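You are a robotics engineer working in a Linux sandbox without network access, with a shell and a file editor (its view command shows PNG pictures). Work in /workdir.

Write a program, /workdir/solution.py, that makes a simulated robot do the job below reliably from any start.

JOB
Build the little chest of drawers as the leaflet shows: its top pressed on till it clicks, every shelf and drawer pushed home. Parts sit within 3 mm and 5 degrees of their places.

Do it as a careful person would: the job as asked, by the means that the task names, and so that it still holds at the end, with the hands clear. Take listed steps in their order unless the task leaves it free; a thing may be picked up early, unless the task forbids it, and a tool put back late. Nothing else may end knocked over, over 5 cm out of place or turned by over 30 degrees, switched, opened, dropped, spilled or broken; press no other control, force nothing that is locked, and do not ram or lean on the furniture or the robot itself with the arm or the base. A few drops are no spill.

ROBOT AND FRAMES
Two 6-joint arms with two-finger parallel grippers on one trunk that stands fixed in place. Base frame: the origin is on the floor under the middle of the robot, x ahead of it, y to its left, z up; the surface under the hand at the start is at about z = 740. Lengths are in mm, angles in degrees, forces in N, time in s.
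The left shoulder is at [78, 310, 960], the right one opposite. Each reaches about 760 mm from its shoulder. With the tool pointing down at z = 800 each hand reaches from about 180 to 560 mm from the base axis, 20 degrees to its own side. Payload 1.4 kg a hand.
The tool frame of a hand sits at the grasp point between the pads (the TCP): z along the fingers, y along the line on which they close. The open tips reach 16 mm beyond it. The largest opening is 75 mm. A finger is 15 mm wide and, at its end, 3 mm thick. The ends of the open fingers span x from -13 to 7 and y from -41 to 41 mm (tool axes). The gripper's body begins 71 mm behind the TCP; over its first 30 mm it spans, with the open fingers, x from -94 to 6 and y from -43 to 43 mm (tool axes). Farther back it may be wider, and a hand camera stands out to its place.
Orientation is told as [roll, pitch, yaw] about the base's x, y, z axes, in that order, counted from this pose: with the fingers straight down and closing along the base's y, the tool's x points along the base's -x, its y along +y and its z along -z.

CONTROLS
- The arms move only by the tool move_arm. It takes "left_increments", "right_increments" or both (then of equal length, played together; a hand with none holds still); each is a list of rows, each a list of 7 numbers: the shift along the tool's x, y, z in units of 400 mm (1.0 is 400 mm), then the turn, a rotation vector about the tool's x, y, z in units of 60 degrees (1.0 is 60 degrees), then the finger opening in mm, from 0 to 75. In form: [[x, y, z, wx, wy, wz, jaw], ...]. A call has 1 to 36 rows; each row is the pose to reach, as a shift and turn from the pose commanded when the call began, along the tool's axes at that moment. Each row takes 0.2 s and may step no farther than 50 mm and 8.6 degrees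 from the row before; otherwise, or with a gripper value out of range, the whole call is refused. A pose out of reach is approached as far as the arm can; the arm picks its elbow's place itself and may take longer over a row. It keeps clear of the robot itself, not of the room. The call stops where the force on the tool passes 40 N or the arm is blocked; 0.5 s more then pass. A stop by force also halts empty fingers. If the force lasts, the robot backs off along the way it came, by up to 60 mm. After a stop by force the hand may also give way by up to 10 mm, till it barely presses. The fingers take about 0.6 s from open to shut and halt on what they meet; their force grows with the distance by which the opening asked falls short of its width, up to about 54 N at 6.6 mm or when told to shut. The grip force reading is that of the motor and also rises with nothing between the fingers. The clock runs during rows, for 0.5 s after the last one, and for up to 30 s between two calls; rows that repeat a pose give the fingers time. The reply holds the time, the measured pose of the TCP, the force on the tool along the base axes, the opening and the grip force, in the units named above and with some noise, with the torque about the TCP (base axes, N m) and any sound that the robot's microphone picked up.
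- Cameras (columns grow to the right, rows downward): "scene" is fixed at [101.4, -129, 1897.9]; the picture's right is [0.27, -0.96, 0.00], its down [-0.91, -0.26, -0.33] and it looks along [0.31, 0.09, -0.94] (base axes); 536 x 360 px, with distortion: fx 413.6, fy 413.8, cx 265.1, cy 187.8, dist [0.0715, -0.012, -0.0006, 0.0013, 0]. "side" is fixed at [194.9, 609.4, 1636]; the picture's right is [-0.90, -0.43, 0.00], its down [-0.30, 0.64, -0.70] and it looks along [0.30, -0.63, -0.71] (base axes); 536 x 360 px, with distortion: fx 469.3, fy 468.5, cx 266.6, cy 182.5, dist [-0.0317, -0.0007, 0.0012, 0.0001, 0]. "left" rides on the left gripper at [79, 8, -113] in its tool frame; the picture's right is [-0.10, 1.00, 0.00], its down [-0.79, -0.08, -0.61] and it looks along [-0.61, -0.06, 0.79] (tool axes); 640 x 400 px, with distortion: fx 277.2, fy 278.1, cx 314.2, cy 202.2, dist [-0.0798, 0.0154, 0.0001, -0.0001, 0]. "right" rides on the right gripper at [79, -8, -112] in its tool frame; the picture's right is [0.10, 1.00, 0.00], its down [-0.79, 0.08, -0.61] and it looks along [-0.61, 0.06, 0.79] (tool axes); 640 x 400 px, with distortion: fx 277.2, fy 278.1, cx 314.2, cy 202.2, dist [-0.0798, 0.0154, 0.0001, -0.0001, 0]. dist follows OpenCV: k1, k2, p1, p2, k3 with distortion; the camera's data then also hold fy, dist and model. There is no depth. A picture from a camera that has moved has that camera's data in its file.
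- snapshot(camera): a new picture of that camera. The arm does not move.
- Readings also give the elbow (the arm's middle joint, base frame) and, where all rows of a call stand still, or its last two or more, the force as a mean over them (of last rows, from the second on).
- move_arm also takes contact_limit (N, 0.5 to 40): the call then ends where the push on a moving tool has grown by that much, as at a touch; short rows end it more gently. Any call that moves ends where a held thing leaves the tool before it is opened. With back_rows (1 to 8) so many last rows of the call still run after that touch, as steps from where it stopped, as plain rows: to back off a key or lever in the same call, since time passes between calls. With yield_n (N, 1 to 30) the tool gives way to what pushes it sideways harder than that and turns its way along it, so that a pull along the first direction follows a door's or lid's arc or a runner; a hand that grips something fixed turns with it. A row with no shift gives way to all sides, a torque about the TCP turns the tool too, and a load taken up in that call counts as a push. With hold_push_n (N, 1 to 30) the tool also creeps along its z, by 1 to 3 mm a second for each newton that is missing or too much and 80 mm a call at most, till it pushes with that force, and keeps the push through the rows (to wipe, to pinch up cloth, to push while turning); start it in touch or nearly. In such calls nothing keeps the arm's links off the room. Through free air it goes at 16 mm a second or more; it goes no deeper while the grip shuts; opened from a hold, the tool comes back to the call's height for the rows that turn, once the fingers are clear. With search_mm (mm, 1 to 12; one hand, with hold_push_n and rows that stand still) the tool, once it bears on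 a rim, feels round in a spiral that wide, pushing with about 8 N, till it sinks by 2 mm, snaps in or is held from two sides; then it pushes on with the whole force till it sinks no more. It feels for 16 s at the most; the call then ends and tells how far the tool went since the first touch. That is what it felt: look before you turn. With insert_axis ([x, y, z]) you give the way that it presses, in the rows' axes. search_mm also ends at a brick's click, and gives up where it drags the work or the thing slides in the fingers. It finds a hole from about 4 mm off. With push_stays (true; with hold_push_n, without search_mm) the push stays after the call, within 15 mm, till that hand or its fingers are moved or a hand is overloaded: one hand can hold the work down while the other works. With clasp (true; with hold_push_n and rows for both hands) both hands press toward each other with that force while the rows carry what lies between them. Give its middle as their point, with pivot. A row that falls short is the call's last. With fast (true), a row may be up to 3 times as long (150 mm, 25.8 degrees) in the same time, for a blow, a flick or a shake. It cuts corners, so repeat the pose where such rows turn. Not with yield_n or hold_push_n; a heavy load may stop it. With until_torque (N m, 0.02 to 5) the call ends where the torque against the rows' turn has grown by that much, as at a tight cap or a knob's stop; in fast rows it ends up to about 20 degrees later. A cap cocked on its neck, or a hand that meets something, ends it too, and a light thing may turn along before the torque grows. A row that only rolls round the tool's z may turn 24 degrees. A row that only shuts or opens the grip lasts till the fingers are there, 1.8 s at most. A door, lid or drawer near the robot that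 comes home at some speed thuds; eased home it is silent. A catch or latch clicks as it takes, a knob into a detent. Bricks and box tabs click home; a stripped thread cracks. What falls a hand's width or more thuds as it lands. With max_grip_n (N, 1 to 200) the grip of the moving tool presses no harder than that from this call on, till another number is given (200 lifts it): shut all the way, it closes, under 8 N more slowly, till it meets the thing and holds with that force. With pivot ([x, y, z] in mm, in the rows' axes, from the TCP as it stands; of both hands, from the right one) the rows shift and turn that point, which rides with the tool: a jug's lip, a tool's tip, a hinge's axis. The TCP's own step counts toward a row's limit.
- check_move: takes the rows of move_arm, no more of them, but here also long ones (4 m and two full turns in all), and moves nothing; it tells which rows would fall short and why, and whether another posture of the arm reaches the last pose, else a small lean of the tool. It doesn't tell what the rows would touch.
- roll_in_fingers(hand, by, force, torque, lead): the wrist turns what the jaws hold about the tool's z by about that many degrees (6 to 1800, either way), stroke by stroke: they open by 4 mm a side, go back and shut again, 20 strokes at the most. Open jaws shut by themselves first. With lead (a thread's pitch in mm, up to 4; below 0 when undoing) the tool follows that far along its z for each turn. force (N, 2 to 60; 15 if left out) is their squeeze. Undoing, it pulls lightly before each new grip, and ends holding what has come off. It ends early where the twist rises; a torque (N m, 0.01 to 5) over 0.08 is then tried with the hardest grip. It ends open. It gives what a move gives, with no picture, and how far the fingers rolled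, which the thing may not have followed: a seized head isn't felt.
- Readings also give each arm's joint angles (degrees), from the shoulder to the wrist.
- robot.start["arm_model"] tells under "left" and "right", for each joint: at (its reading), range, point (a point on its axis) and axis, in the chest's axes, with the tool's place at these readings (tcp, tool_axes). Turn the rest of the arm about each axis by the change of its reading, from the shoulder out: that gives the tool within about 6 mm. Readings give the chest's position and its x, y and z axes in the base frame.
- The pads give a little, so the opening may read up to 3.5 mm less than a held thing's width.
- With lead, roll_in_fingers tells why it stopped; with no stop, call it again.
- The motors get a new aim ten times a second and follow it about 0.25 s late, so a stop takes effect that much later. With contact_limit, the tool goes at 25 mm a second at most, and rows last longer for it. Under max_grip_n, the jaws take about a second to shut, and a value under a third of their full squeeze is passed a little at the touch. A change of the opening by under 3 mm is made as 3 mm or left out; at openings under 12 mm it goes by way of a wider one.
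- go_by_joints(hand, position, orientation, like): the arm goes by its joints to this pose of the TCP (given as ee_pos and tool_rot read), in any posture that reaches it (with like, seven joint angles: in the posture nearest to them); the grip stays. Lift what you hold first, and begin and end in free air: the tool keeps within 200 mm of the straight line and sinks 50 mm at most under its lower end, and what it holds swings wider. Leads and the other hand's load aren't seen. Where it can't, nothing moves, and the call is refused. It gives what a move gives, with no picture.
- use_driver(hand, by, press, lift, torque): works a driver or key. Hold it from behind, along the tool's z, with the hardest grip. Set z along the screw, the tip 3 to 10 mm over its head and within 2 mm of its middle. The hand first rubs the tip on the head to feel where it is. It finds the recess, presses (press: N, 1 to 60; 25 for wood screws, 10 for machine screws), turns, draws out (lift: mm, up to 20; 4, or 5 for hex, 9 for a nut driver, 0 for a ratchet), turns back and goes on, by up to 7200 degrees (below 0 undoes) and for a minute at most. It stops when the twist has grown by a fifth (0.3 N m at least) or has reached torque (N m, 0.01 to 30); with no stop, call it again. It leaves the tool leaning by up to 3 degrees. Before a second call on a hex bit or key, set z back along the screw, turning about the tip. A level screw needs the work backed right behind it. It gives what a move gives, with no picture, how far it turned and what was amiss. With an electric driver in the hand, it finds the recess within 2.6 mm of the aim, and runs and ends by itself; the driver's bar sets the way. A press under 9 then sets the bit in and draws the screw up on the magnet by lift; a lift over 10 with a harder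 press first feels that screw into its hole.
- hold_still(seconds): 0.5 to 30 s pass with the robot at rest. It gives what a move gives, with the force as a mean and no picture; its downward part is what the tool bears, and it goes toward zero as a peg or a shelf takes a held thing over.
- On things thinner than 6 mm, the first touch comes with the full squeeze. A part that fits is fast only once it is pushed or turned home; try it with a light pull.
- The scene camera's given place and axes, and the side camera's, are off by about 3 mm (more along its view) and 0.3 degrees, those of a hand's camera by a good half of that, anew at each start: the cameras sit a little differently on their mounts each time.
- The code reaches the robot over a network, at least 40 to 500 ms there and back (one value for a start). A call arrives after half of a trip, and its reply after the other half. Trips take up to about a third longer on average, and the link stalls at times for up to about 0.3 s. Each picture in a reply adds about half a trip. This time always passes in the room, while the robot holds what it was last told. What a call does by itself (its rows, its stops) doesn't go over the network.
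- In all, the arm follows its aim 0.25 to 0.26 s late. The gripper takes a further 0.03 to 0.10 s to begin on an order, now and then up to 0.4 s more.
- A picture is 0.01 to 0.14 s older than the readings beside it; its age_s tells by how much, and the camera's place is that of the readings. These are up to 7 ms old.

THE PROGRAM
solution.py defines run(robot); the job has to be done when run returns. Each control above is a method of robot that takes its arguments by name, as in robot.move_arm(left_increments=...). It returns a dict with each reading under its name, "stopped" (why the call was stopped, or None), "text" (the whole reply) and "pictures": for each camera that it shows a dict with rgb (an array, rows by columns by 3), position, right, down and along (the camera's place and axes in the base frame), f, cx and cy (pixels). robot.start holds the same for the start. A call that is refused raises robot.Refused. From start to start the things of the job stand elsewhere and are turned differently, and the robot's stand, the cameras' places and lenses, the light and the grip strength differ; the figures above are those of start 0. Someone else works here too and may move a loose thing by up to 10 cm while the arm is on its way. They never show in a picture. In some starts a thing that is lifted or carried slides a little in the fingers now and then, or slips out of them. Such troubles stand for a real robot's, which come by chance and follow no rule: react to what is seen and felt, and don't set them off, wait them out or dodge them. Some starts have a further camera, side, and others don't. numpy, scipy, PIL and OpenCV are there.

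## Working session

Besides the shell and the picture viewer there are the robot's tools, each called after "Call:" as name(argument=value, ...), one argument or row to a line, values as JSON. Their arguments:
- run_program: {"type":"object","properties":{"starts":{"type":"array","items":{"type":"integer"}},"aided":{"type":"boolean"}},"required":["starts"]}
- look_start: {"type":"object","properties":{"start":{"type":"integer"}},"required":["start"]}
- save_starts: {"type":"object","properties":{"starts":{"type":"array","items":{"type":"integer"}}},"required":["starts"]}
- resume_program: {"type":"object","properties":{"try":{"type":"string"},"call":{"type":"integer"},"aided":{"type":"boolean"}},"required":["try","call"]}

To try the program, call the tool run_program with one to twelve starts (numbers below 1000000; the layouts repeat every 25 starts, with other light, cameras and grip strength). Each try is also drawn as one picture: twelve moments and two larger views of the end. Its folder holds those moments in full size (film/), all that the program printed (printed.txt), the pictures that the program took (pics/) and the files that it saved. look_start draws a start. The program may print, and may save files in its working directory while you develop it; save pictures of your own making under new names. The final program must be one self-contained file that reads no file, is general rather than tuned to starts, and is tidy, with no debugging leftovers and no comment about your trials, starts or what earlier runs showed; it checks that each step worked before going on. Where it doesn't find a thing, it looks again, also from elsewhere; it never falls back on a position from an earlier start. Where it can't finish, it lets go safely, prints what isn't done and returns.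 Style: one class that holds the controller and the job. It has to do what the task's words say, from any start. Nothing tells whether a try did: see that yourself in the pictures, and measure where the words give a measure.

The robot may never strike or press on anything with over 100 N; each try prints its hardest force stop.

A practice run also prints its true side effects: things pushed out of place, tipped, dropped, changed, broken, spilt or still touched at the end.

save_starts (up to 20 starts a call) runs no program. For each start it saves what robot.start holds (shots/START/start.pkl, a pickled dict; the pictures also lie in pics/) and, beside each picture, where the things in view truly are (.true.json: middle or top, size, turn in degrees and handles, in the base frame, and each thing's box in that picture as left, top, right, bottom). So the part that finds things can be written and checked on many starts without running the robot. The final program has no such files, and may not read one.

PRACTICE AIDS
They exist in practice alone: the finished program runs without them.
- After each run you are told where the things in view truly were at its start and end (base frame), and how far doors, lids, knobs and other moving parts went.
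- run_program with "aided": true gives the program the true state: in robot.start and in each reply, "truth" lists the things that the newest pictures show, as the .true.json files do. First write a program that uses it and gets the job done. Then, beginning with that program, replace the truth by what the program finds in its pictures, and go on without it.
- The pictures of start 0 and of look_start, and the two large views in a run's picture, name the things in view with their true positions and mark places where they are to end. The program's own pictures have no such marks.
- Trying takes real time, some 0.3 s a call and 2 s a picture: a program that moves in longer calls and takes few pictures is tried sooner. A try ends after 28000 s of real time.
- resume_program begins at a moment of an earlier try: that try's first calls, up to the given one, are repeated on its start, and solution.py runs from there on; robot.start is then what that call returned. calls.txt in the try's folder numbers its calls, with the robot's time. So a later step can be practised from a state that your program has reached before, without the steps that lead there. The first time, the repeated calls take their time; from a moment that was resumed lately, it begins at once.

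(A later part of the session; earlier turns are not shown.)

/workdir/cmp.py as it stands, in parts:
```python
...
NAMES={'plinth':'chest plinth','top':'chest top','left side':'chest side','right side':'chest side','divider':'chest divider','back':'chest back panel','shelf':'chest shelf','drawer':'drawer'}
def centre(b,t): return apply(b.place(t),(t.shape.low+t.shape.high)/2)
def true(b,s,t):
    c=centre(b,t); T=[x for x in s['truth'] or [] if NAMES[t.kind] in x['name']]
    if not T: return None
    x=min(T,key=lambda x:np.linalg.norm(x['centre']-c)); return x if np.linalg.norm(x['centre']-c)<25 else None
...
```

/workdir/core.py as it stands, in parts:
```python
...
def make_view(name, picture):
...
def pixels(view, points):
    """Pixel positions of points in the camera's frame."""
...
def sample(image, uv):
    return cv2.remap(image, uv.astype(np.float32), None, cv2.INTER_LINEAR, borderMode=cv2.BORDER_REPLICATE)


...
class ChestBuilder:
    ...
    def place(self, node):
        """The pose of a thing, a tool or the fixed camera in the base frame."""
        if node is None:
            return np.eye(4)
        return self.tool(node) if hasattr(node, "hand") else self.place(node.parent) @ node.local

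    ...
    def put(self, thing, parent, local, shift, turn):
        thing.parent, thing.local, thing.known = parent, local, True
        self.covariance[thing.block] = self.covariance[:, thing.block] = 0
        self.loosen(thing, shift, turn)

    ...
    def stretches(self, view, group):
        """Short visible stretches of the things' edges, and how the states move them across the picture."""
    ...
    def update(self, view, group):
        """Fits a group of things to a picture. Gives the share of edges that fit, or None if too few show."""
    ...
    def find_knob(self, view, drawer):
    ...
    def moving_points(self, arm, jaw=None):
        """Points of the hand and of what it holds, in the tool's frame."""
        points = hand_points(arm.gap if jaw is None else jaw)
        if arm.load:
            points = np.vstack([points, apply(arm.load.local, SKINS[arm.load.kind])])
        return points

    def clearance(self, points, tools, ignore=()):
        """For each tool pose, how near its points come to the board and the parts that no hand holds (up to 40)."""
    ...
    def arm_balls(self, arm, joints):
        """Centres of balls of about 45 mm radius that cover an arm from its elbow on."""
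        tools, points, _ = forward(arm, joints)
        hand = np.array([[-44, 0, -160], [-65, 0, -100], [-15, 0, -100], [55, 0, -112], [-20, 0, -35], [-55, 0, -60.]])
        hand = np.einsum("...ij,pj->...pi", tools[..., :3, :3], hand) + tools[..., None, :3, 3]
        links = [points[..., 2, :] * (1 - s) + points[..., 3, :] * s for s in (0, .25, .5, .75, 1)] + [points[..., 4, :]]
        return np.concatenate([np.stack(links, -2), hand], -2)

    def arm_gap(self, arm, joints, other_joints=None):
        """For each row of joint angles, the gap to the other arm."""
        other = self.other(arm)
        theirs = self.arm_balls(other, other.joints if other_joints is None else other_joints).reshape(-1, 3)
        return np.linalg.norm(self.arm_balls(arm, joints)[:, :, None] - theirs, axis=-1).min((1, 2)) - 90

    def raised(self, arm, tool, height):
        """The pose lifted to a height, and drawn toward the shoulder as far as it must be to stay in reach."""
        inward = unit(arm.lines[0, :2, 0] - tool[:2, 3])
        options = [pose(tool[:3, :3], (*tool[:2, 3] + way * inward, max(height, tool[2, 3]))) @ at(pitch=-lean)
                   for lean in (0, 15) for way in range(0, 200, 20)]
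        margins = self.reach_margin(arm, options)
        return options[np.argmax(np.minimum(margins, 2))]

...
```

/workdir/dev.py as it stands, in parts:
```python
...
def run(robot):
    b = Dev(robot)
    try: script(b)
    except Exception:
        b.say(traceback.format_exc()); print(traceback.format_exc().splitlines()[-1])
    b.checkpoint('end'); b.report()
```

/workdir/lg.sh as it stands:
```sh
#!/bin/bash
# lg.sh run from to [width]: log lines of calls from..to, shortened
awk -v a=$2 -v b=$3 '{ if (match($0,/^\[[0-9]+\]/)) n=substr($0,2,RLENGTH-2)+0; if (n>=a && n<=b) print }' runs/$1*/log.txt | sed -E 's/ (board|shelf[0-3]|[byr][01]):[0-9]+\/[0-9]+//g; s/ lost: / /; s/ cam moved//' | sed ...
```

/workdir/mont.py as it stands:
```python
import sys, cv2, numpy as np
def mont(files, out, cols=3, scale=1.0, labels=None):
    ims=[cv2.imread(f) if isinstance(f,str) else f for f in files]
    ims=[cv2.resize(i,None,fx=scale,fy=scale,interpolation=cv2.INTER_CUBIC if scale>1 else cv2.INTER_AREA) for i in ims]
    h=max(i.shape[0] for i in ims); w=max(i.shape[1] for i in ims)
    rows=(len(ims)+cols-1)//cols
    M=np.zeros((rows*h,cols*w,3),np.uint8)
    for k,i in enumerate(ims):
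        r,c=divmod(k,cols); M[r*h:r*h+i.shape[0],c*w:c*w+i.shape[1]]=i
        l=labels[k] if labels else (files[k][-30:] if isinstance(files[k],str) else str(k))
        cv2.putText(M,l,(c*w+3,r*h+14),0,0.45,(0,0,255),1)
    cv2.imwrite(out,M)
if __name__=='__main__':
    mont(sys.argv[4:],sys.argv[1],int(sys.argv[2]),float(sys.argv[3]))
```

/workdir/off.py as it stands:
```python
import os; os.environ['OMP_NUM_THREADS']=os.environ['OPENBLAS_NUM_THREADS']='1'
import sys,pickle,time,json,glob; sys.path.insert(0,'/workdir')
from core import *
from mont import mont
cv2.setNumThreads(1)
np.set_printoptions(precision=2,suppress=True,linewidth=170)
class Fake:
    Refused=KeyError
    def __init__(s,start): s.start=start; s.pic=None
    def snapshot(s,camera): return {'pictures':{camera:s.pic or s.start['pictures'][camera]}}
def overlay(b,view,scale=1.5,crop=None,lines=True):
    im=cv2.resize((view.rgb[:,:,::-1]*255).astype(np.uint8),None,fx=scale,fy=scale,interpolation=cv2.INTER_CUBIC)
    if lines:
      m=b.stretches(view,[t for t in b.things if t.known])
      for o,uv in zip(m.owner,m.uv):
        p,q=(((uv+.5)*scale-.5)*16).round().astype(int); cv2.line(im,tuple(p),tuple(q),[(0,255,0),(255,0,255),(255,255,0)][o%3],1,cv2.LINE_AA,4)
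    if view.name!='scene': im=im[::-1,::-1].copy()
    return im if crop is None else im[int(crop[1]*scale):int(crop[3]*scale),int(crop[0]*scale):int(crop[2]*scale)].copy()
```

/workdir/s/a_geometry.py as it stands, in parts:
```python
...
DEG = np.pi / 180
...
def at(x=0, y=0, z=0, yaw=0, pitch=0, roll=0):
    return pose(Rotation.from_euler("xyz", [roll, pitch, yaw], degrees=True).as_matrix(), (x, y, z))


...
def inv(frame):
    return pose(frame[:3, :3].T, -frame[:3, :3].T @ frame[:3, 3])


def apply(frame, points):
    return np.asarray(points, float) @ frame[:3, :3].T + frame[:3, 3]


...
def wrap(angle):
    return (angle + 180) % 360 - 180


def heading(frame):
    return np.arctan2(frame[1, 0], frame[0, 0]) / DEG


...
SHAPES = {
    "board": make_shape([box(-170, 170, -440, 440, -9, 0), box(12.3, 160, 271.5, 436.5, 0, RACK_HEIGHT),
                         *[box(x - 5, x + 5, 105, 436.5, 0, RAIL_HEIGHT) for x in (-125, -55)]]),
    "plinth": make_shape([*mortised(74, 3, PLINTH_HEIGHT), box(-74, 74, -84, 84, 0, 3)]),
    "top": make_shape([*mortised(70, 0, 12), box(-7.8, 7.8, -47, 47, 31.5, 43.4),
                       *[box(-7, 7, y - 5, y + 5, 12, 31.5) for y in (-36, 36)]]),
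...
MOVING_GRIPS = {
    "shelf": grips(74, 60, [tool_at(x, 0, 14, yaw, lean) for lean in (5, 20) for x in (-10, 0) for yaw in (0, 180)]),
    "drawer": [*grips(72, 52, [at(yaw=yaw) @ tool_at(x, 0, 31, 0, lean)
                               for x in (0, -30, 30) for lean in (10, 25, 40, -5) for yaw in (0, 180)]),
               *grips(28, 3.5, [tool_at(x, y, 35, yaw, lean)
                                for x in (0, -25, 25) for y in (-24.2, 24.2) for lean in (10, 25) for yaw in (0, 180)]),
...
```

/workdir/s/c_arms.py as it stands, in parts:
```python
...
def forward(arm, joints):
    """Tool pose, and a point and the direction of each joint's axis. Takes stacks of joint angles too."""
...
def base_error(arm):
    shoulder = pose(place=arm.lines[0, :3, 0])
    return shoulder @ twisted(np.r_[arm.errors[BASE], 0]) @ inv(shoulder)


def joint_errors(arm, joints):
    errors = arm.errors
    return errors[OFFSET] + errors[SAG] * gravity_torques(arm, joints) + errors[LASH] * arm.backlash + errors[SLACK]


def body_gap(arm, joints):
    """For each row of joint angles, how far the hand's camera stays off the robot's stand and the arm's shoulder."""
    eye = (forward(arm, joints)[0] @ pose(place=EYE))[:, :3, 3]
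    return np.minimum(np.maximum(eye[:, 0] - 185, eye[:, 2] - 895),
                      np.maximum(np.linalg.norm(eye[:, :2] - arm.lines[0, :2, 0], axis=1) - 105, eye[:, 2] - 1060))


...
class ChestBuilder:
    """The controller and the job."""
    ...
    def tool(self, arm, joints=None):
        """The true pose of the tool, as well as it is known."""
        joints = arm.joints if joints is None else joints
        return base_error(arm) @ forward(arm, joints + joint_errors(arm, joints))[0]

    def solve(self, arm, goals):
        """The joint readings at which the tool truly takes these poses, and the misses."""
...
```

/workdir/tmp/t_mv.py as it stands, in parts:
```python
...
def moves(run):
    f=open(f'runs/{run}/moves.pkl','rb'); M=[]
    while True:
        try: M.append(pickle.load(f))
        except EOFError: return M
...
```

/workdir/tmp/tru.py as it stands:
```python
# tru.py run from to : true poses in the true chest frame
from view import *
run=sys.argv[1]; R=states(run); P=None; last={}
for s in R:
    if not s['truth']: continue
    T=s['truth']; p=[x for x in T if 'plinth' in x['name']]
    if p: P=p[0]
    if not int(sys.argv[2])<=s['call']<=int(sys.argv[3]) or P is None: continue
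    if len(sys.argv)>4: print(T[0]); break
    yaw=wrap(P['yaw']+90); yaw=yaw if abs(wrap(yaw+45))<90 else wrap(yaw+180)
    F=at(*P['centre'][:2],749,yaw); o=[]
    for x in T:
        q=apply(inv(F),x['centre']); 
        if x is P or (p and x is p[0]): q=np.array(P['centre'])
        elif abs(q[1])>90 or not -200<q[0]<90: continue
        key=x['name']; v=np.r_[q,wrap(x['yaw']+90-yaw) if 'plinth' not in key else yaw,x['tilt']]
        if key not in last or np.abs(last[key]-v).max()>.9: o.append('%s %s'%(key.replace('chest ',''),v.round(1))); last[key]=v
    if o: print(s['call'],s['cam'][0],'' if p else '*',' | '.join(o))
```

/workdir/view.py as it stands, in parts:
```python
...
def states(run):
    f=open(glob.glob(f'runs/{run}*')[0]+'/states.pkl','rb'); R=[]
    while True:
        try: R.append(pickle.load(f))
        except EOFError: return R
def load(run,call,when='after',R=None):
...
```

```bash
cd /workdir && ./lg.sh 018_start2 708 735 130 | grep -v search | head -30; echo; ./lg.sh 018_start7 376 378 150; echo; ./lg.sh 018_start8 844 872 130 | head -30
```

```text
[708] look r  0.3 0.05 plint:45/79 top:70/52 right:60/47 divid:18/44 left:7/85 0.1s
[708]   offset b1 (0, 0, 0) [0.0, 0.0, -0.0]
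[708] PUSHED b1 [3.5, 1.8, 2.1] [0.0, 0.0, -0.0]
[708] CHECKPOINT s14 real 771 wait 695 cpu 63
[708] STEP slide a yellow drawer in
[708] grip r y0 53 15.00 [541.5, -564.9, 747.8] 58.81
[710] look r  0.8 0.11 0.5s
[711] settle r 1 err [-0.7, 0.1, 0.4] [0.3, 0.2, -0.3]
[712] look r  0.4 0.07 0.5s
[714] settle r 2 err [1.0, -0.2, 0.3] [0.2, -0.1, 0.2]
[715] jaw r 0 6.50 53.90
[719] look r  5.0 0.55 0.4s
[722] settle r 3 err [28.6, 30.6, 41.4] [10.8, -8.2, 2.5]
[723] STOPPED right stopped in row 16 (right hand): the held thing left the tool; the commanded pose is now the measured one
[723] TEXT ['stopped in row 16 (right hand): the held thing left the tool; the commanded pose is now the measured one']
[723] TROUBLE slide a yellow drawer in the drawer slipped out of the fingers
[728] TEXT ['the right forearm leant on something, up to 6 N']
[731] look r  0.3 0.09 plint:20/76 top:18/67 right:18/53 divid:6/21 left:5/76 lost:y0 0.3s
[733] look r  0.7 0.07 plint:5/86 right:2/60 lost:y0 0.1s
[735] look r  0.6 0.21 plint:13/71 right:7/63 lost:y0 0.1s

[376] look l  0.2 0.02 right:69/61 divid:44/46 left:56/57 back:25/80 0.1s
[376] CHECKPOINT s7 real 426 wait 374 cpu 38
[376] STEP press the top on
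[377] grip r top 6 -12.52 [327.7, 225.7, 764.4] -90.29
[377] TROUBLE press the top on the right hand cannot get at the top

[844] look r  0.7 0.07 plint:42/81 top:69/66 right:54/55 divid:15/53 left:11/77 0.1s
[844]   offset y0 (0, 0, 0) [-0.0, 0.0, -0.0]
[844] PUSHED y0 [3.8, 0.9, 6.0] [-0.0, 0.0, -0.0]
[844] CHECKPOINT s15 real 857 wait 786 cpu 62
[844] STEP slide a yellow drawer in
[844] grip r y1 3 14.82 [524.2, -602.3, 746.9] 122.68
[846] look r  1.0 0.15 0.1s
[847] settle r 1 err [-3.0, -1.0, -3.6] [0.0, 0.4, -0.3]
[848] look r  1.8 0.21 0.3s
[849] settle r 1 err [0.1, 1.2, 0.0] [0.0, 0.0, -0.2]
[850] jaw r 0 51.90 55.20
[853] STOPPED right stopped in row 36 (right hand): the arm was blocked (hand on something outside); the commanded pose is now the
[853] TEXT ['heard: pop', 'stopped in row 36 (right hand): the arm was blocked (hand on something outside); the commanded pose is 
[853] TROUBLE slide a yellow drawer in the right arm was stopped
[857] TROUBLE slide a yellow drawer in a pose is out of the right arm's reach
[859] grip l y1 0 13.66 [608.6, -117.0, 985.7] -77.69
[861] search plint False [546.0, -98.0, 748.9] -39.31
[861] look l  2.8 0.18 top:172/13 right:10/31 divid:13/2 left:27/9 lost:plint 2.0s
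[861] TROUBLE slide a yellow drawer in the drawer is not where it was
[863] grip l y1 0 6.32 [603.8, -164.5, 1005.3] -81.49
[865] look l  1.8 0.15 top:113/7 right:11/6 divid:16/25 lost:plint 0.4s
[866] TEXT ['left hand out of reach, approached as far as the arm can: row 9 (row 9: the arm would meet the other arm; short by 5.
[866] TROUBLE slide a yellow drawer in the left arm was stopped
[867] TEXT ['left hand out of reach, approached as far as the arm can: row 1 (row 1: the arm would meet the other arm; short by 18
[869] TROUBLE slide a yellow drawer in a pose is out of the right arm's reach
[871] TROUBLE slide a yellow drawer in a pose is out of the right arm's reach
```

```bash
cd /workdir && cat > tmp/t_tr.py <<'E'
from view import *
b,v,s=load('018_start8',848); arm=b.right; t=b.drawers[3]
print(b.place(b.plinth)[:3,3],b.board.local[:3,3], b.left.joints/DEG, b.tool(b.left)[:3,3]); print(b.plan[0],b.plan[2][:3,3],heading(b.plan[2]))
import pickle
f=open('runs/018_start8/moves.pkl','rb')
while 1:
    try: m=pickle.load(f)
    except EOFError: break
    if 849<=m['call']<=854: print(m['call'],m['hand'],m['q']/DEG,forward(arm,m['q'])[0][:3,3],forward(arm,m['cmd'])[0][:3,3],m['f'])
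b,v,s=load('018_start2',719); arm=b.right
print(b.place(b.plinth)[:3,3],b.board.local[:3,3], b.tool(b.left)[:3,3]); print(b.plan[0],b.plan[2][:3,3],heading(b.plan[2]), b.tool(arm)[:3,3]); print(b.arm_balls(arm,arm.joints))
f=open('runs/018_start2/moves.pkl','rb')
while 1:
    try: m=pickle.load(f)
    except EOFError: break
    if 715<=m['call']<=724: print(m['call'],m['hand'],m['q']/DEG,forward(arm,m['q'])[0][:3,3],forward(arm,m['cmd'])[0][:3,3],m['f'])
E
python tmp/t_tr.py; python view.py 018_start2 2 1 712a 719a
```

```text
[546.03 -97.96 748.88] [ 467.02 -189.2   749.  ] [ 42.86  33.25 113.5  -17.77  90.96   6.15] [430.66 -44.64 837.48]
10 [388.08 -23.69 758.  ] -45.369032895927305
849 right [-33.93  60.17  59.74  32.95  97.38  21.42] [ 525.59 -619.8   788.  ] [ 526.27 -621.94  791.  ] [-3.7, 1.8, -1.3]
850 right [-33.94  60.19  59.66  32.83  97.45  21.37] [ 526.1 -620.6  788.5] [ 526.27 -621.94  791.  ] [-1.5, 1.2, -0.1]
851 right [-33.98  57.73  55.37  39.68  97.44  21.45] [ 526.2 -621.   827. ] [ 531.24 -622.47  845.2 ] [5.9, -3.8, -2.3]
852 left [-47.46 -12.43 107.77  83.35  86.1  -22.59] [ 175.98 -434.63 1012.8 ] [ 174.49 -433.97 1016.84] [1.6, -0.8, -2.6]
853 right [ 21.54  36.46  78.99  33.78  78.76 -90.29] [ 575.4 -108.1  910.3] [379.34 -22.67 824.62] [3.5, -1.2, -0.3]
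854 left [-47.59 -11.25 108.87  83.01  86.15 -22.74] [ 174.48 -433.93 1005.3 ] [ 173.62 -433.93 1006.34] [-1.7, -1.9, -0.5]
[ 544.69 -114.33  748.77] [ 466.54 -197.4   749.  ] [471.93  -8.53 789.25]
10 [376.67 -32.33 758.  ] -145.04640357301977 [353.17 -38.25 852.87]
[[ 181.47 -230.27 1195.08]
 [ 229.73 -202.62 1165.34]
 [ 277.98 -174.97 1135.6 ]
 [ 326.23 -147.33 1105.85]
 [ 374.49 -119.68 1076.11]
 [ 411.78  -98.31 1004.05]
 [ 375.61 -114.05  997.56]
 [ 346.37  -66.26  967.52]
 [ 372.08  -93.39  934.3 ]
 [ 411.76 -138.64  896.6 ]
 [ 349.53  -51.25  889.97]
 [ 339.22  -47.42  931.55]]
715 right [-21.62  51.79  80.08  11.4   97.13   8.15] [ 573.8 -519.2  786.2] [ 573.08 -518.13  784.65] [2.8, 0.0, -0.3]
716 right [-21.58  48.58  77.08  18.31  97.04   8.09] [ 573.5 -518.4  821. ] [ 578.65 -519.73  838.34] [8.0, -3.7, -4.5]
718 right [ 29.75  26.74 105.44  44.99  47.21 -98.39] [348.1 -41.9 850.7] [323.09 -63.03 812.81] [-2.0, -3.7, 13.3]
720 right [  29.22   28.14  106.07   41.12   45.38 -100.28] [356.5 -35.5 843.5] [326.44 -65.21 799.34] [-1.2, -5.2, 14.9]
721 right [  29.27   28.24  106.29   40.66   45.6  -100.05] [356.7 -35.7 841.8] [319.26 -69.87 793.7 ] [-6.0, -6.3, 16.4]
722 right [ 29.36  28.48 106.38  40.42  45.65 -99.99] [356.2 -35.5 839.9] [311.56 -74.66 788.27] [-2.7, -6.5, 18.3]
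723 right [ 30.41  36.19 110.81  43.92  51.72 -96.26] [301.6 -78.5 771.9] [293.97 -85.5  768.29] [-0.7, -0.3, 0.1]
724 left [ 35.    35.33 126.99 -35.58  85.25  -3.47] [438.83 -21.17 781.35] [443.96 -10.8  803.3 ] [1.7, -2.6, -3.0]
```

View /workdir/tmp/a.png

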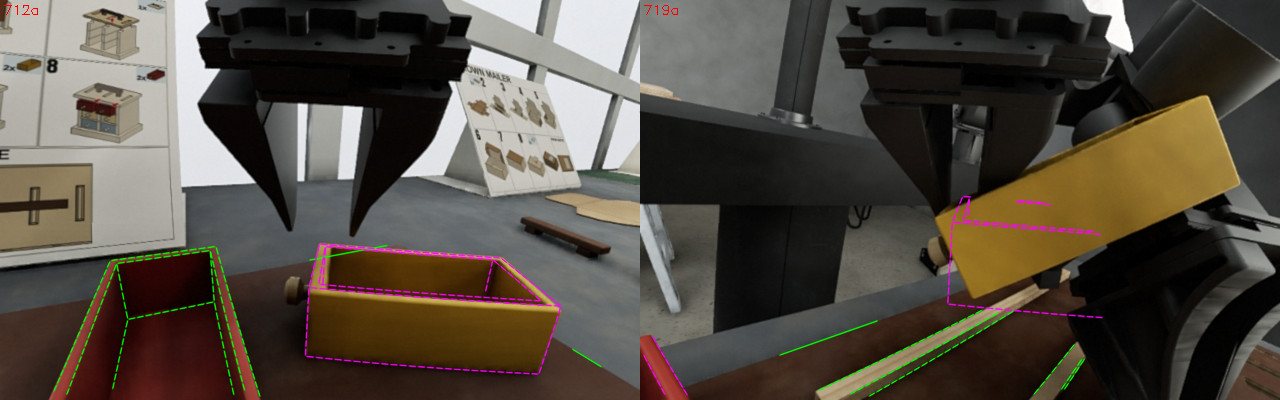

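```bash
cd /workdir && cat > tmp/events.py <<'E'
# events.py run... : slides of held things and jumps of loose things, from the truth
from cmp import *
def unp(raw):
    b=ChestBuilder.__new__(ChestBuilder); b.__dict__.update(pickle.loads(raw))
    for t in b.things: t.shape=SHAPES[t.kind]
    return b
for d in [x for p in sys.argv[1:] for x in sorted(glob.glob(f'runs/{p}*'))]:
    if not os.path.exists(d+'/states.pkl'): continue
    R=states(os.path.basename(d)); ref={}; out=[]; seen={}; lifts=0
    for s in R:
        if not s['truth']: continue
        b=unp(s['after'])
        for i,t in enumerate(b.things[1:]):
            T=[x for x in s['truth'] if NAMES[t.kind] in x['name'] and (t.kind!='drawer' or t.colour in x['name'])]
            if not T or not t.known: continue
            c=centre(b,t); x=min(T,key=lambda x:np.linalg.norm(x['centre']-c))
            if hasattr(t.parent,'hand'):
                if np.linalg.norm(x['centre']-c)>40: continue
                q=apply(inv(b.tool(t.parent)),x['centre']); k=(i,t.parent.hand)
                if k in ref and ref[k][0]>s['call']-25:
                    if np.linalg.norm(q-ref[k][1])>3.5: out.append('%d %s slid %s'%(s['call'],t.kind,(q-ref[k][1]).round()))
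                else: lifts+=1
                ref[k]=s['call'],q; seen.pop(i,None)
            elif t.parent is None:
                if i in seen and np.linalg.norm(x['centre']-c)<15 and np.linalg.norm(x['centre']-seen[i])>12: out.append('%d %s moved %s'%(s['call'],t.kind,(x['centre']-seen[i]).round()))
                if np.linalg.norm(x['centre']-c)<15: seen[i]=np.array(x['centre'],float)
    print(os.path.basename(d),len(R),'lifts',lifts,'; '.join(out)[:600])
E
python tmp/events.py 01[2-8]; grep -l "left the tool" runs/*/log.txt
```

```text
012_start1 0 lifts 0 
013_start1 0 lifts 0 
014_start0 48 lifts 4 65 plinth moved [13. 80.  0.]; 102 divider slid [-2. -0.  3.]; 125 left side slid [-2.  0.  3.]
014_start2 49 lifts 4 63 plinth moved [ 11. 101.   0.]
014_start4 51 lifts 4 63 plinth moved [  8. 101.   0.]; 75 right side slid [-4.  5.  5.]; 101 divider slid [-5.  5.  6.]; 128 left side slid [-1.  5.  7.]
015_start0 126 lifts 7 64 plinth moved [13. 81.  0.]; 240 back slid [ 0. -4. -0.]
015_start5 104 lifts 7 63 plinth moved [ 9. 38.  0.]
016_start0 350 lifts 7 63 plinth moved [11. 83.  0.]; 462 back slid [ 5. -2. -2.]; 713 shelf moved [ -1. -17.   0.]
016_start1 224 lifts 7 64 plinth moved [ 9. 40.  0.]; 318 back slid [ 3.  9. -3.]
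016_start2 283 lifts 6 64 plinth moved [ 9. 99.  0.]
016_start3 284 lifts 8 63 plinth moved [11. 32.  0.]; 332 back slid [ 3. -2. -5.]
016_start5 285 lifts 6 63 plinth moved [ 8. 29.  0.]
016_start6 272 lifts 8 63 plinth moved [11. 29.  0.]; 303 back slid [ 7. -6. -2.]; 487 shelf slid [-2.  0. -5.]
017_start0 0 lifts 0 
018_start0 130 lifts 5 63 plinth moved [11. 82.  0.]
018_start2 347 lifts 16 63 plinth moved [ 10. 101.   0.]
018_start5 473 lifts 20 64 plinth moved [ 8. 40.  0.]; 890 drawer slid [ -8. -24.  18.]; 997 drawer slid [-12.  -1. -13.]; 1013 drawer slid [ 4.  1. 20.]; 1107 drawer slid [-4. -1.  2.]; 1140 drawer slid [-2. -1. -3.]; 1156 drawer slid [2. 0. 5.]
018_start7 183 lifts 6 62 plinth moved [20. 11.  0.]; 312 back slid [ 1. -5. -1.]
018_start8 376 lifts 17 63 plinth moved [ 10. 109.   0.]; 281 back slid [-0. -6. -1.]; 814 drawer slid [-37.   1.  32.]; 865 drawer slid [ 3. -6. -2.]
runs/011_start8/log.txt
runs/018_start2/log.txt
```

```bash
cd /workdir && ls runs/011_start8 runs/018_start8; ./lg.sh 011_start8 30 60 160 | head -30; sed -n 36,56p runs/011_start8/calls.txt | tr '\n' ';'; echo; ./lg.sh 018_start8 35 51 160;  sed -n 36,52p runs/018_start8/calls.txt | tr '\n' ';'
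```

```text
runs/011_start8:
calls.txt
ck_end_46.pkl
ck_survey_35.pkl
film
film.png
log.txt
moves.pkl
pics
printed.txt
solution.py
states.pkl

runs/018_start8:
calls.txt
ck_end_876.pkl
ck_s10_534.pkl
ck_s11_587.pkl
ck_s12_644.pkl
ck_s13_717.pkl
ck_s14_787.pkl
ck_s15_844.pkl
ck_s16_873.pkl
ck_s1_35.pkl
ck_s2_51.pkl
ck_s3_63.pkl
ck_s4_149.pkl
ck_s5_205.pkl
ck_s6_259.pkl
ck_s7_394.pkl
ck_s8_436.pkl
ck_s9_482.pkl
film
film.png
log.txt
moves.pkl
pics
printed.txt
solution.py
states.pkl
[30] look r  1.5 0.29 plint:74/88 top:165/74 0.1s
[32] look r  1.6 0.26 plint:134/83 top:107/82 right:27/79 divid:30/56 left:32/71 back:16/68 0.1s
[34] look r  1.1 0.10 plint:63/89 top:119/77 right:33/69 divid:15/51 left:13/48 0.1s
[35] CHECKPOINT survey real 53 wait 36 cpu 14
[35] grip l top [0.0, 0.0, 39.0] [0.0, 0.7, -0.7] 15.00
[37] look l  2.1 0.24 plint:118/59 top:159/81 right:116/52 divid:88/55 left:4/97 0.1s
[38] settle l 1 err [-0.6, -1.8, 1.0] [-0.1, -0.4, -0.0]
[39] look l  0.6 0.20 plint:100/55 top:184/77 right:110/40 divid:8/37 0.3s
[43] settle l 4 err [0.0, 0.8, 0.5] [0.1, 0.0, 0.1]
[44] jaw l 0 15.60 55.40
[46] STOPPED left stopped in row 7 (left hand): the held thing left the tool; the commanded pose is now the measured one
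[46] Traceback (most recent call last):
  File "solution.py", line 1287, in run
    try: script(b)
         ~~~~~~^^^
  File "solution.py", line 1293, in script
    b.stash_top(); b.checkpoint('stash')
    ~~~~~~~~~~~^^
  File "solution.py", line 1157, in stash_top
    self.set_down(self.left, spot, 40)
    ~~~~~~~~~~~~~^^^^^^^^^^^^^^^^^^^^^
  File "solution.py", line 1126, in set_down
    self.travel(arm, at(z=25) @ frame @ inv(arm.load.local))
    ~~~~~~~~~~~^^^^^^^^^^^^^^^^^^^^^^^^^^^^^^^^^^^^^^^^^^^^^
  File "solution.py", line 1016, in travel
    raise RuntimeError(f"the {arm.hand} arm met something on its way")
RuntimeError: the left arm met something on its way

36 101.7 s move_arm;37 102.0 s snapshot;38 103.6 s move_arm;39 103.9 s snapshot;40 106.1 s move_arm;41 107.3 s move_arm;42 108.5 s move_arm;43 109.7 s move_arm;44 111.9 s move_arm;45 113.5 s move_arm;46 116.1 s move_arm;
[35] CHECKPOINT s1 real 51 wait 26 cpu 14
[35] STEP lay the top aside
[35] grip l top 4 9.53 [548.5, -12.9, 748.7] -90.34
[37] look l  3.4 0.29 plint:93/62 top:113/80 right:72/55 0.1s
[38] settle l 1 err [0.4, -0.8, 1.7] [-0.0, -0.1, 0.1]
[39] look l  1.7 0.14 plint:103/52 top:139/78 right:61/56 0.1s
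[41] settle l 2 err [-1.1, 2.6, -3.7] [0.2, 0.3, 0.2]
[42] jaw l 0 15.60 54.90
[45] look l  0.7 0.16 plint:91/77 top:218/57 divid:11/65 left:57/63 back:30/89 0.1s
[46] settle l 1 err [-0.4, -0.9, 0.9] [-0.1, -0.1, -0.2]
[49] jaw l 40 39.80 0.00
[51] look l  1.6 0.19 plint:93/80 top:132/78 right:25/84 divid:10/73 left:45/62 back:34/85 0.1s
[51] CHECKPOINT s2 real 64 wait 38 cpu 15
[51] STEP set the plinth
[51] grip r plint 0 15.00 [532.3, -200.4, 748.8] -0.37
36 98.0 s move_arm;37 98.2 s snapshot;38 102.1 s move_arm;39 102.4 s snapshot;40 106.4 s move_arm;41 109.4 s move_arm;42 111.6 s move_arm;43 113.0 s move_arm;44 119.5 s move_arm;45 119.8 s snapshot;46 123.5 s move_arm;47 125.1 s move_arm;48 126.3 s move_arm;49 128.1 s move_arm;50 129.9 s move_arm;51 130.2 s snapshot;52 135.0 s move_arm;
```

```bash
cd /workdir && grep -n "TOP_GRIP" runs/011_start8/solution.py | head -3; sed -n '/def set_down/,/def [a-r]/p' runs/011_start8/solution.py | head -14; python - <<'E'
import pickle,numpy as np
f=open('runs/011_start8/moves.pkl','rb')
while 1:
    try: m=pickle.load(f)
    except EOFError: break
    if m['call']>=44: print(m['call'],m['gap'],m['grip'],[l for l in m['text'].split('\n') if l.startswith(('left_ee','left_tool','heard','stopp','clock'))])
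E
ls runs/011_start8/film
```

```text
231:TOP_GRIPS = [tool_at(0, 0, 39, yaw, lean) for lean in (35, 25, 45, 15, 0) for yaw in (90, -90)]
1155:        self.grasp(self.left, self.top, TOP_GRIPS, 40, 14, [spot])
    def set_down(self, arm, frame, opening):
        self.travel(arm, at(z=25) @ frame @ inv(arm.load.local))
        self.look(arm)
        self.settle(arm, at(z=6) @ frame @ inv(arm.load.local), 2.5)
        self.carry(arm, at(z=-3) @ frame, step=5, learn=False)
        self.release(arm, opening)
        self.look(arm)

    def offset(self, thing, seat, point=(0, 0, 0)):
44 15.6 55.4 ['clock: 111.9', 'left_ee_pos: [549.3, -13.3, 776.6]', 'left_tool_rot: [-2.6, -40.5, 3.6]']
45 15.6 55.6 ['clock: 113.5', 'left_ee_pos: [547.5, -10.0, 811.1]', 'left_tool_rot: [-2.2, -40.0, 3.7]']
46 0.0 42.4 ['clock: 116.1', 'left_ee_pos: [547.3, -7.8, 963.4]', 'left_tool_rot: [-3.9, -41.6, 4.8]', 'stopped in row 7 (left hand): the held thing left the tool; the commanded pose is now the measured one']
00_0s.png
01_8s.png
02_25s.png
03_33s.png
04_51s.png
05_57s.png
06_72s.png
07_81s.png
08_95s.png
09_102s.png
10_114s.png
11_116s.png
```

View /workdir/runs/011_start8/film.png

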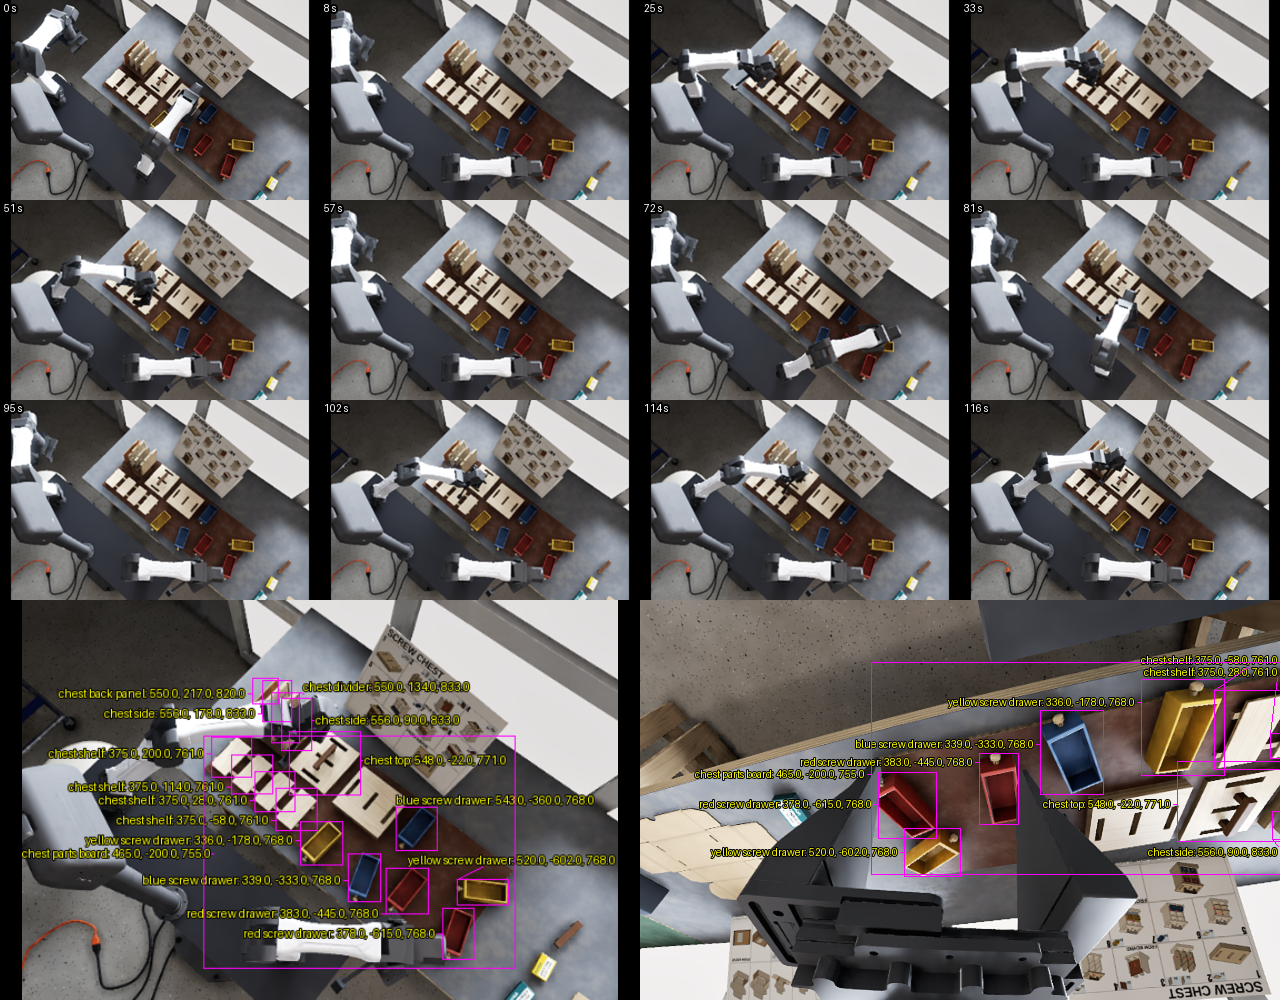

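```bash
cd /workdir
for n in 0 2 5 7 8; do grep -E "STEP stand|TRIAL U" runs/018_start$n/log.txt | sed -E 's/\[0.0, 0.0, 0.0\]//; s/STEP stand the//; s/TRIAL U//; s/^\[[0-9]+\]//' | tr -d ' \n' | sed -E 's/(rightside|divider|leftside)/\n\1 /g; s/\]([01])/] \1/g' | cut -c1-330; done
```

```text
rightside 0018[-0.4,-0.3,10.1][-0.2,-1.4,-0.2] 1114[-0.4,-0.0,4.6][-0.1,-1.4,0.3] 116[-0.3,-0.2,4.8][0.1,-1.1,0.2]
divider 0018[0.4,-0.6,10.4][-0.0,-1.5,-0.3] 1013[1.7,3.1,15.0][0.4,-2.1,0.0] 1114[0.8,-0.9,8.2][0.1,-1.8,-0.2]
leftside 006[0.2,-0.2,11.0][0.4,-1.3,-0.3] 116[0.8,-0.8,8.3][0.1,-1.3,-0.3] 1014[0.5,-0.1,11.3][0.5,-1.7,-0.1] 1110[0.7,-0.8,7.1][0.2,-1.3,-0.6]

rightside 0020[0.1,-1.0,10.1][-0.3,-1.4,-0.2] 1013[-0.1,-1.1,8.5][-0.2,-1.5,-0.4] 116[-0.1,-1.1,7.8][-0.2,-1.3,-0.3]
divider 006[0.1,-1.1,9.2][0.2,-1.3,-0.4] 1118[-0.2,-1.1,7.0][0.3,-1.5,-0.3] 1112[0.1,-1.0,6.5][0.1,-1.5,-0.4]
leftside 009[0.6,-0.8,8.9][-0.0,-1.5,-0.2] 1013[0.7,-0.5,10.3][0.3,-1.6,-0.1] 1113[1.0,-0.9,8.4][0.2,-1.7,-0.3]

rightside 006[-0.5,0.2,9.1][-0.4,-1.3,-0.1] 1110[-0.3,0.2,6.0][-0.5,-1.0,0.3] 119[-0.5,0.1,8.2][-0.0,-1.4,0.1]
divider 0118[-0.2,-1.0,7.6][0.2,-1.5,-0.3] 106[0.5,-1.0,9.0][0.2,-1.5,-0.3] 116[-0.1,-1.0,7.2][-0.0,-1.5,-0.4]
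leftside 016[0.5,-1.4,8.4][0.5,-1.5,-0.8] 116[0.5,-1.3,5.1][0.3,-1.3,-0.7] 106[3.7,2.8,15.2][0.8,-2.0,-0.3] 1110[0.5,-1.2,7.4][0.2,-1.4,-0.6]

rightside 0016[0.7,-0.4,11.2][-0.3,-1.6,-0.1] 106[1.0,-0.7,11.0][-0.7,-1.7,0.2] 106[0.5,-0.9,10.1][0.1,-1.8,-0.3] 106[0.5,-1.0,9.7][-0.1,-1.8,-0.4] 109[-0.2,-0.8,10.3][0.1,-1.5,-0.2] 1110[-0.4,-1.1,8.1][-0.5,-1.5,-0.5]
divider 0013[-0.1,-0.1,8.9][0.6,-1.5,-1.4] 106[-0.4,0.4,9.7][0.7,-1.4,-0.3] 109[0.3,-0.2,10.8][-0.1,-1.5,-0.3] 106[-0.1,0.2,9.1][0.2,-1.6,0.1] 106[0.2,-0.2,9.7][0.3,-1.7,-0.5] 109[0.9,0.8,10.1][0.6,-1.7,0.5] 106[3.6,4.6,15.6][0.4,-2.6,0.1] 116[-0.2,0.3,6.4][0.4,-1.0,0.2]
leftside 009[0.8,-0.6,9.8][0.8,-1.4,-0.4] 1010[2.4,2.7,15.3][1.1,-2.2,-0.3] 106[0.8,0.0,10.0][0.6,-1.8,-0.4] 109[0.6,0.4,8.9][0.6,-1.7,-0.1] 106[0.5,0.8,8.8][0.5,-1.6,-0.2] 116[0.3,0.6,7.6][0.3,-1.2,0.1]

rightside 0014[-0.3,-0.5,10.3][-0.3,-1.1,0.0] 1110[-0.1,-0.5,8.5][0.2,-1.2,0.0] 1010[0.5,-0.5,10.5][-0.0,-1.3,0.3] 106[0.3,-0.5,10.4][-0.1,-1.3,0.3] 106[0.3,-0.5,10.3][-0.1,-1.0,0.2] 1117[-0.4,-0.6,7.2][0.1,-1.2,0.1]
divider 0014[-0.5,-0.2,9.9][0.3,-1.5,-0.1] 119[-0.3,-0.5,6.6][0.4,-1.2,0.1] 1114[-0.3,-0.6,8.3][0.1,-1.0,-0.0]
leftside 0110[0.5,-0.9,7.3][0.4,-1.6,-0.3] 1018[0.1,-0.9,8.9][0.6,-1.4,-0.3] 116[0.0,-0.8,8.3][0.2,-1.6,-0.2]
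```

```bash
cd /workdir && cat > tmp/t_knob.py <<'E'
from cmp import *
rows=[]
for run in sys.argv[1:]:
    R=states(run)
    for s in R:
        if not s['truth'] or not (s['call']<36 or s['call']>560): continue
        b,v,_=load(run,s['call'],'after',R)
        for t in b.drawers:
            if not t.known or t.parent is not None: continue
            x=true(b,s,t)
            if x is None or t.colour not in x['name']: continue
            err=abs(wrap(x['yaw']+90-heading(t.local)))
            if 10<err<170: continue
            m=b.stretches(v,[t]); 
            if len(m.uv)<25: continue
            loc=t.local; t.knob=100; b.find_knob(v,t); rows.append((run,s['call'],s['cam'],t.colour,err>90,(t.knob-100)*(-1 if err>90 else 1)))
v=np.array([r[-1] for r in rows]); print(len(v),np.histogram(v,[-3,-1,-.5,-.2,.2,.5,1,3])[0]); print('wrong model',[(r[0][-1],r[1],r[3][0]) for r in rows if r[4]][:40]); print([(r[0][-1],r[1],r[2][0],r[3][0],round(r[5],1)) for r in rows if r[5]<-.3][:40])
E
python tmp/t_knob.py 018_start0 018_start2 018_start7 018_start8
```

```text
603 [  0   7  25 139  86 214 132]
wrong model [('2', 578, 'y'), ('2', 581, 'y'), ('2', 583, 'y'), ('2', 590, 'y'), ('2', 596, 'y'), ('2', 645, 'y'), ('2', 647, 'y'), ('2', 655, 'y'), ('2', 661, 'y'), ('2', 682, 'y'), ('2', 694, 'y'), ('2', 710, 'y'), ('2', 712, 'y'), ('7', 7, 'y'), ('7', 17, 'y'), ('7', 22, 'y'), ('7', 24, 'y'), ('7', 26, 'y'), ('8', 616, 'y'), ('8', 655, 'y'), ('8', 661, 'y'), ('8', 727, 'y'), ('8', 733, 'y'), ('8', 790, 'y'), ('8', 792, 'y'), ('8', 846, 'y'), ('8', 848, 'y')]
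[('0', 26, 'r', 'r', np.float32(-0.5)), ('2', 17, 'l', 'y', np.float32(-0.4)), ('2', 682, 'l', 'r', np.float32(-0.3)), ('7', 7, 'l', 'y', np.float32(-0.4)), ('7', 17, 'l', 'y', np.float32(-0.6)), ('8', 580, 'l', 'b', np.float32(-0.4)), ('8', 580, 'l', 'r', np.float32(-0.6)), ('8', 666, 'l', 'r', np.float32(-0.4)), ('8', 683, 'l', 'r', np.float32(-0.4)), ('8', 687, 'l', 'r', np.float32(-0.5)), ('8', 694, 'l', 'r', np.float32(-0.5)), ('8', 700, 'l', 'r', np.float32(-0.5)), ('8', 738, 'l', 'r', np.float32(-0.7)), ('8', 747, 'l', 'r', np.float32(-0.4)), ('8', 751, 'l', 'r', np.float32(-0.4)), ('8', 759, 'l', 'r', np.float32(-0.4)), ('8', 766, 'l', 'r', np.float32(-0.4)), ('8', 769, 'l', 'r', np.float32(-0.3)), ('8', 773, 'l', 'r', np.float32(-0.4)), ('8', 779, 'l', 'r', np.float32(-0.5)), ('8', 790, 'l', 'y', np.float32(-0.6)), ('8', 798, 'l', 'r', np.float32(-0.3)), ('8', 818, 'l', 'r', np.float32(-0.3)), ('8', 839, 'l', 'r', np.float32(-0.4)), ('8', 843, 'l', 'r', np.float32(-0.3)), ('8', 861, 'l', 'r', np.float32(-0.5))]
```

```bash
cd /workdir && df -h . | tail -1; du -sh runs; cat > tmp/t_tr.py <<'E'
from view import *
b,v,s=load('018_start8',848); arm=b.right; t=b.drawers[3]
grip=MOVING_GRIPS['drawer'][3]
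arm.joints=np.array([-33.98,57.73,55.37,39.68,97.44,21.45])*DEG; arm.gap=52; b.put(t,arm,inv(grip.tool),1,1); arm.load=t
b.left.joints=np.array([-47.46,-12.43,107.77,83.35,86.1,-22.59])*DEG
goal=at(z=25)@b.plan[2]@inv(t.local); start=b.tool(arm); points=b.moving_points(arm)
print(start[:3,3],goal[:3,3])
for height in (0,850,900,950,1000,1050,1100):
    cs=[b.raised(arm,start,height),b.raised(arm,goal,height),goal]; q,miss=b.solve(arm,cs)
    path=np.vstack([np.linspace(a,c,20) for a,c in zip([arm.joints,*q],q)])
    tools=base_error(arm)@forward(arm,path+joint_errors(arm,q[-1]))[0]
    print(height,cs[0][:3,3],cs[1][:3,3],miss,b.clearance(points,tools).min(),b.arm_gap(arm,path).min(),body_gap(arm,path).min())
print(b.left.limits/DEG)
E
python tmp/t_tr.py
```

```text
/dev/vda        252G  5.6G   76G   7% /
4.1G	runs
[ 524.1  -603.78  816.55] [388.08 -23.69 814.  ]
0 [ 524.1  -603.78  816.55] [388.08 -23.69 814.  ] [0. 0. 0.] -5.79189978554075 401.5419263843154 259.97369854201867
850 [ 524.1  -603.78  850.  ] [388.08 -23.69 850.  ] [0. 0. 0.] -5.969319196057427 398.08563279080744 260.00245299410125
900 [ 524.1  -603.78  900.  ] [388.08 -23.69 900.  ] [0. 0. 0.] -5.848959050552253 394.20173945384494 260.8683270050154
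950 [ 507.37 -592.82  950.  ] [388.08 -23.69 950.  ] [0. 0. 0.] -5.9603467766461335 377.09184913550206 244.0095337128855
1000 [ 473.9  -570.92 1000.  ] [ 326.89  -75.23 1000.  ] [0. 0. 0.] -5.723376344502412 359.6794110424847 194.81776159074712
1050 [ 440.43 -549.01 1050.  ] [ 281.   -113.88 1050.  ] [ 0.   60.87  0.  ] -5.142142815502069 353.08049324516765 193.04232669222574
1100 [ 390.23 -516.15 1100.  ] [ 372.78  -36.57 1100.  ] [  0.   162.19   0.  ] -5.4120336094989625 357.6280833925174 185.41485256522532
[[-148.  -88.    2.  -88.    2. -118.]
 [ 173.  118.  175.   88.  178.  118.]]
```

```bash
cd /workdir && cat > tmp/t_leaf.py <<'E'
from off import *
ims=[]
for n in (0,7,9,13,19,22):
    st=pickle.load(open(f'shots/{n}/start.pkl','rb')); v=make_view('scene',st['pictures']['scene'])
    xs,ys=np.arange(950,100,-2.5),np.arange(650,-950,-2.5); g=np.stack(np.meshgrid(xs,ys,[740.],indexing='ij'),-1)[:,:,0]
    im=(sample(v.rgb,pixels(v,apply(inv(v.given),g)))[:,:,::-1]*255).astype(np.uint8).copy()
    for x in (600,700,800): cv2.line(im,(0,int((950-x)/2.5)),(640,int((950-x)/2.5)),(0,255,0),1)
    for y in (400,0,-400,-800): cv2.line(im,(int((650-y)/2.5),0),(int((650-y)/2.5),8),(0,0,255),2)
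    ims.append(im)
mont(ims,'tmp/a.png',2,labels=[str(n) for n in (0,7,9,13,19,22)])
E
python tmp/t_leaf.py
```

```text
(no output)
```

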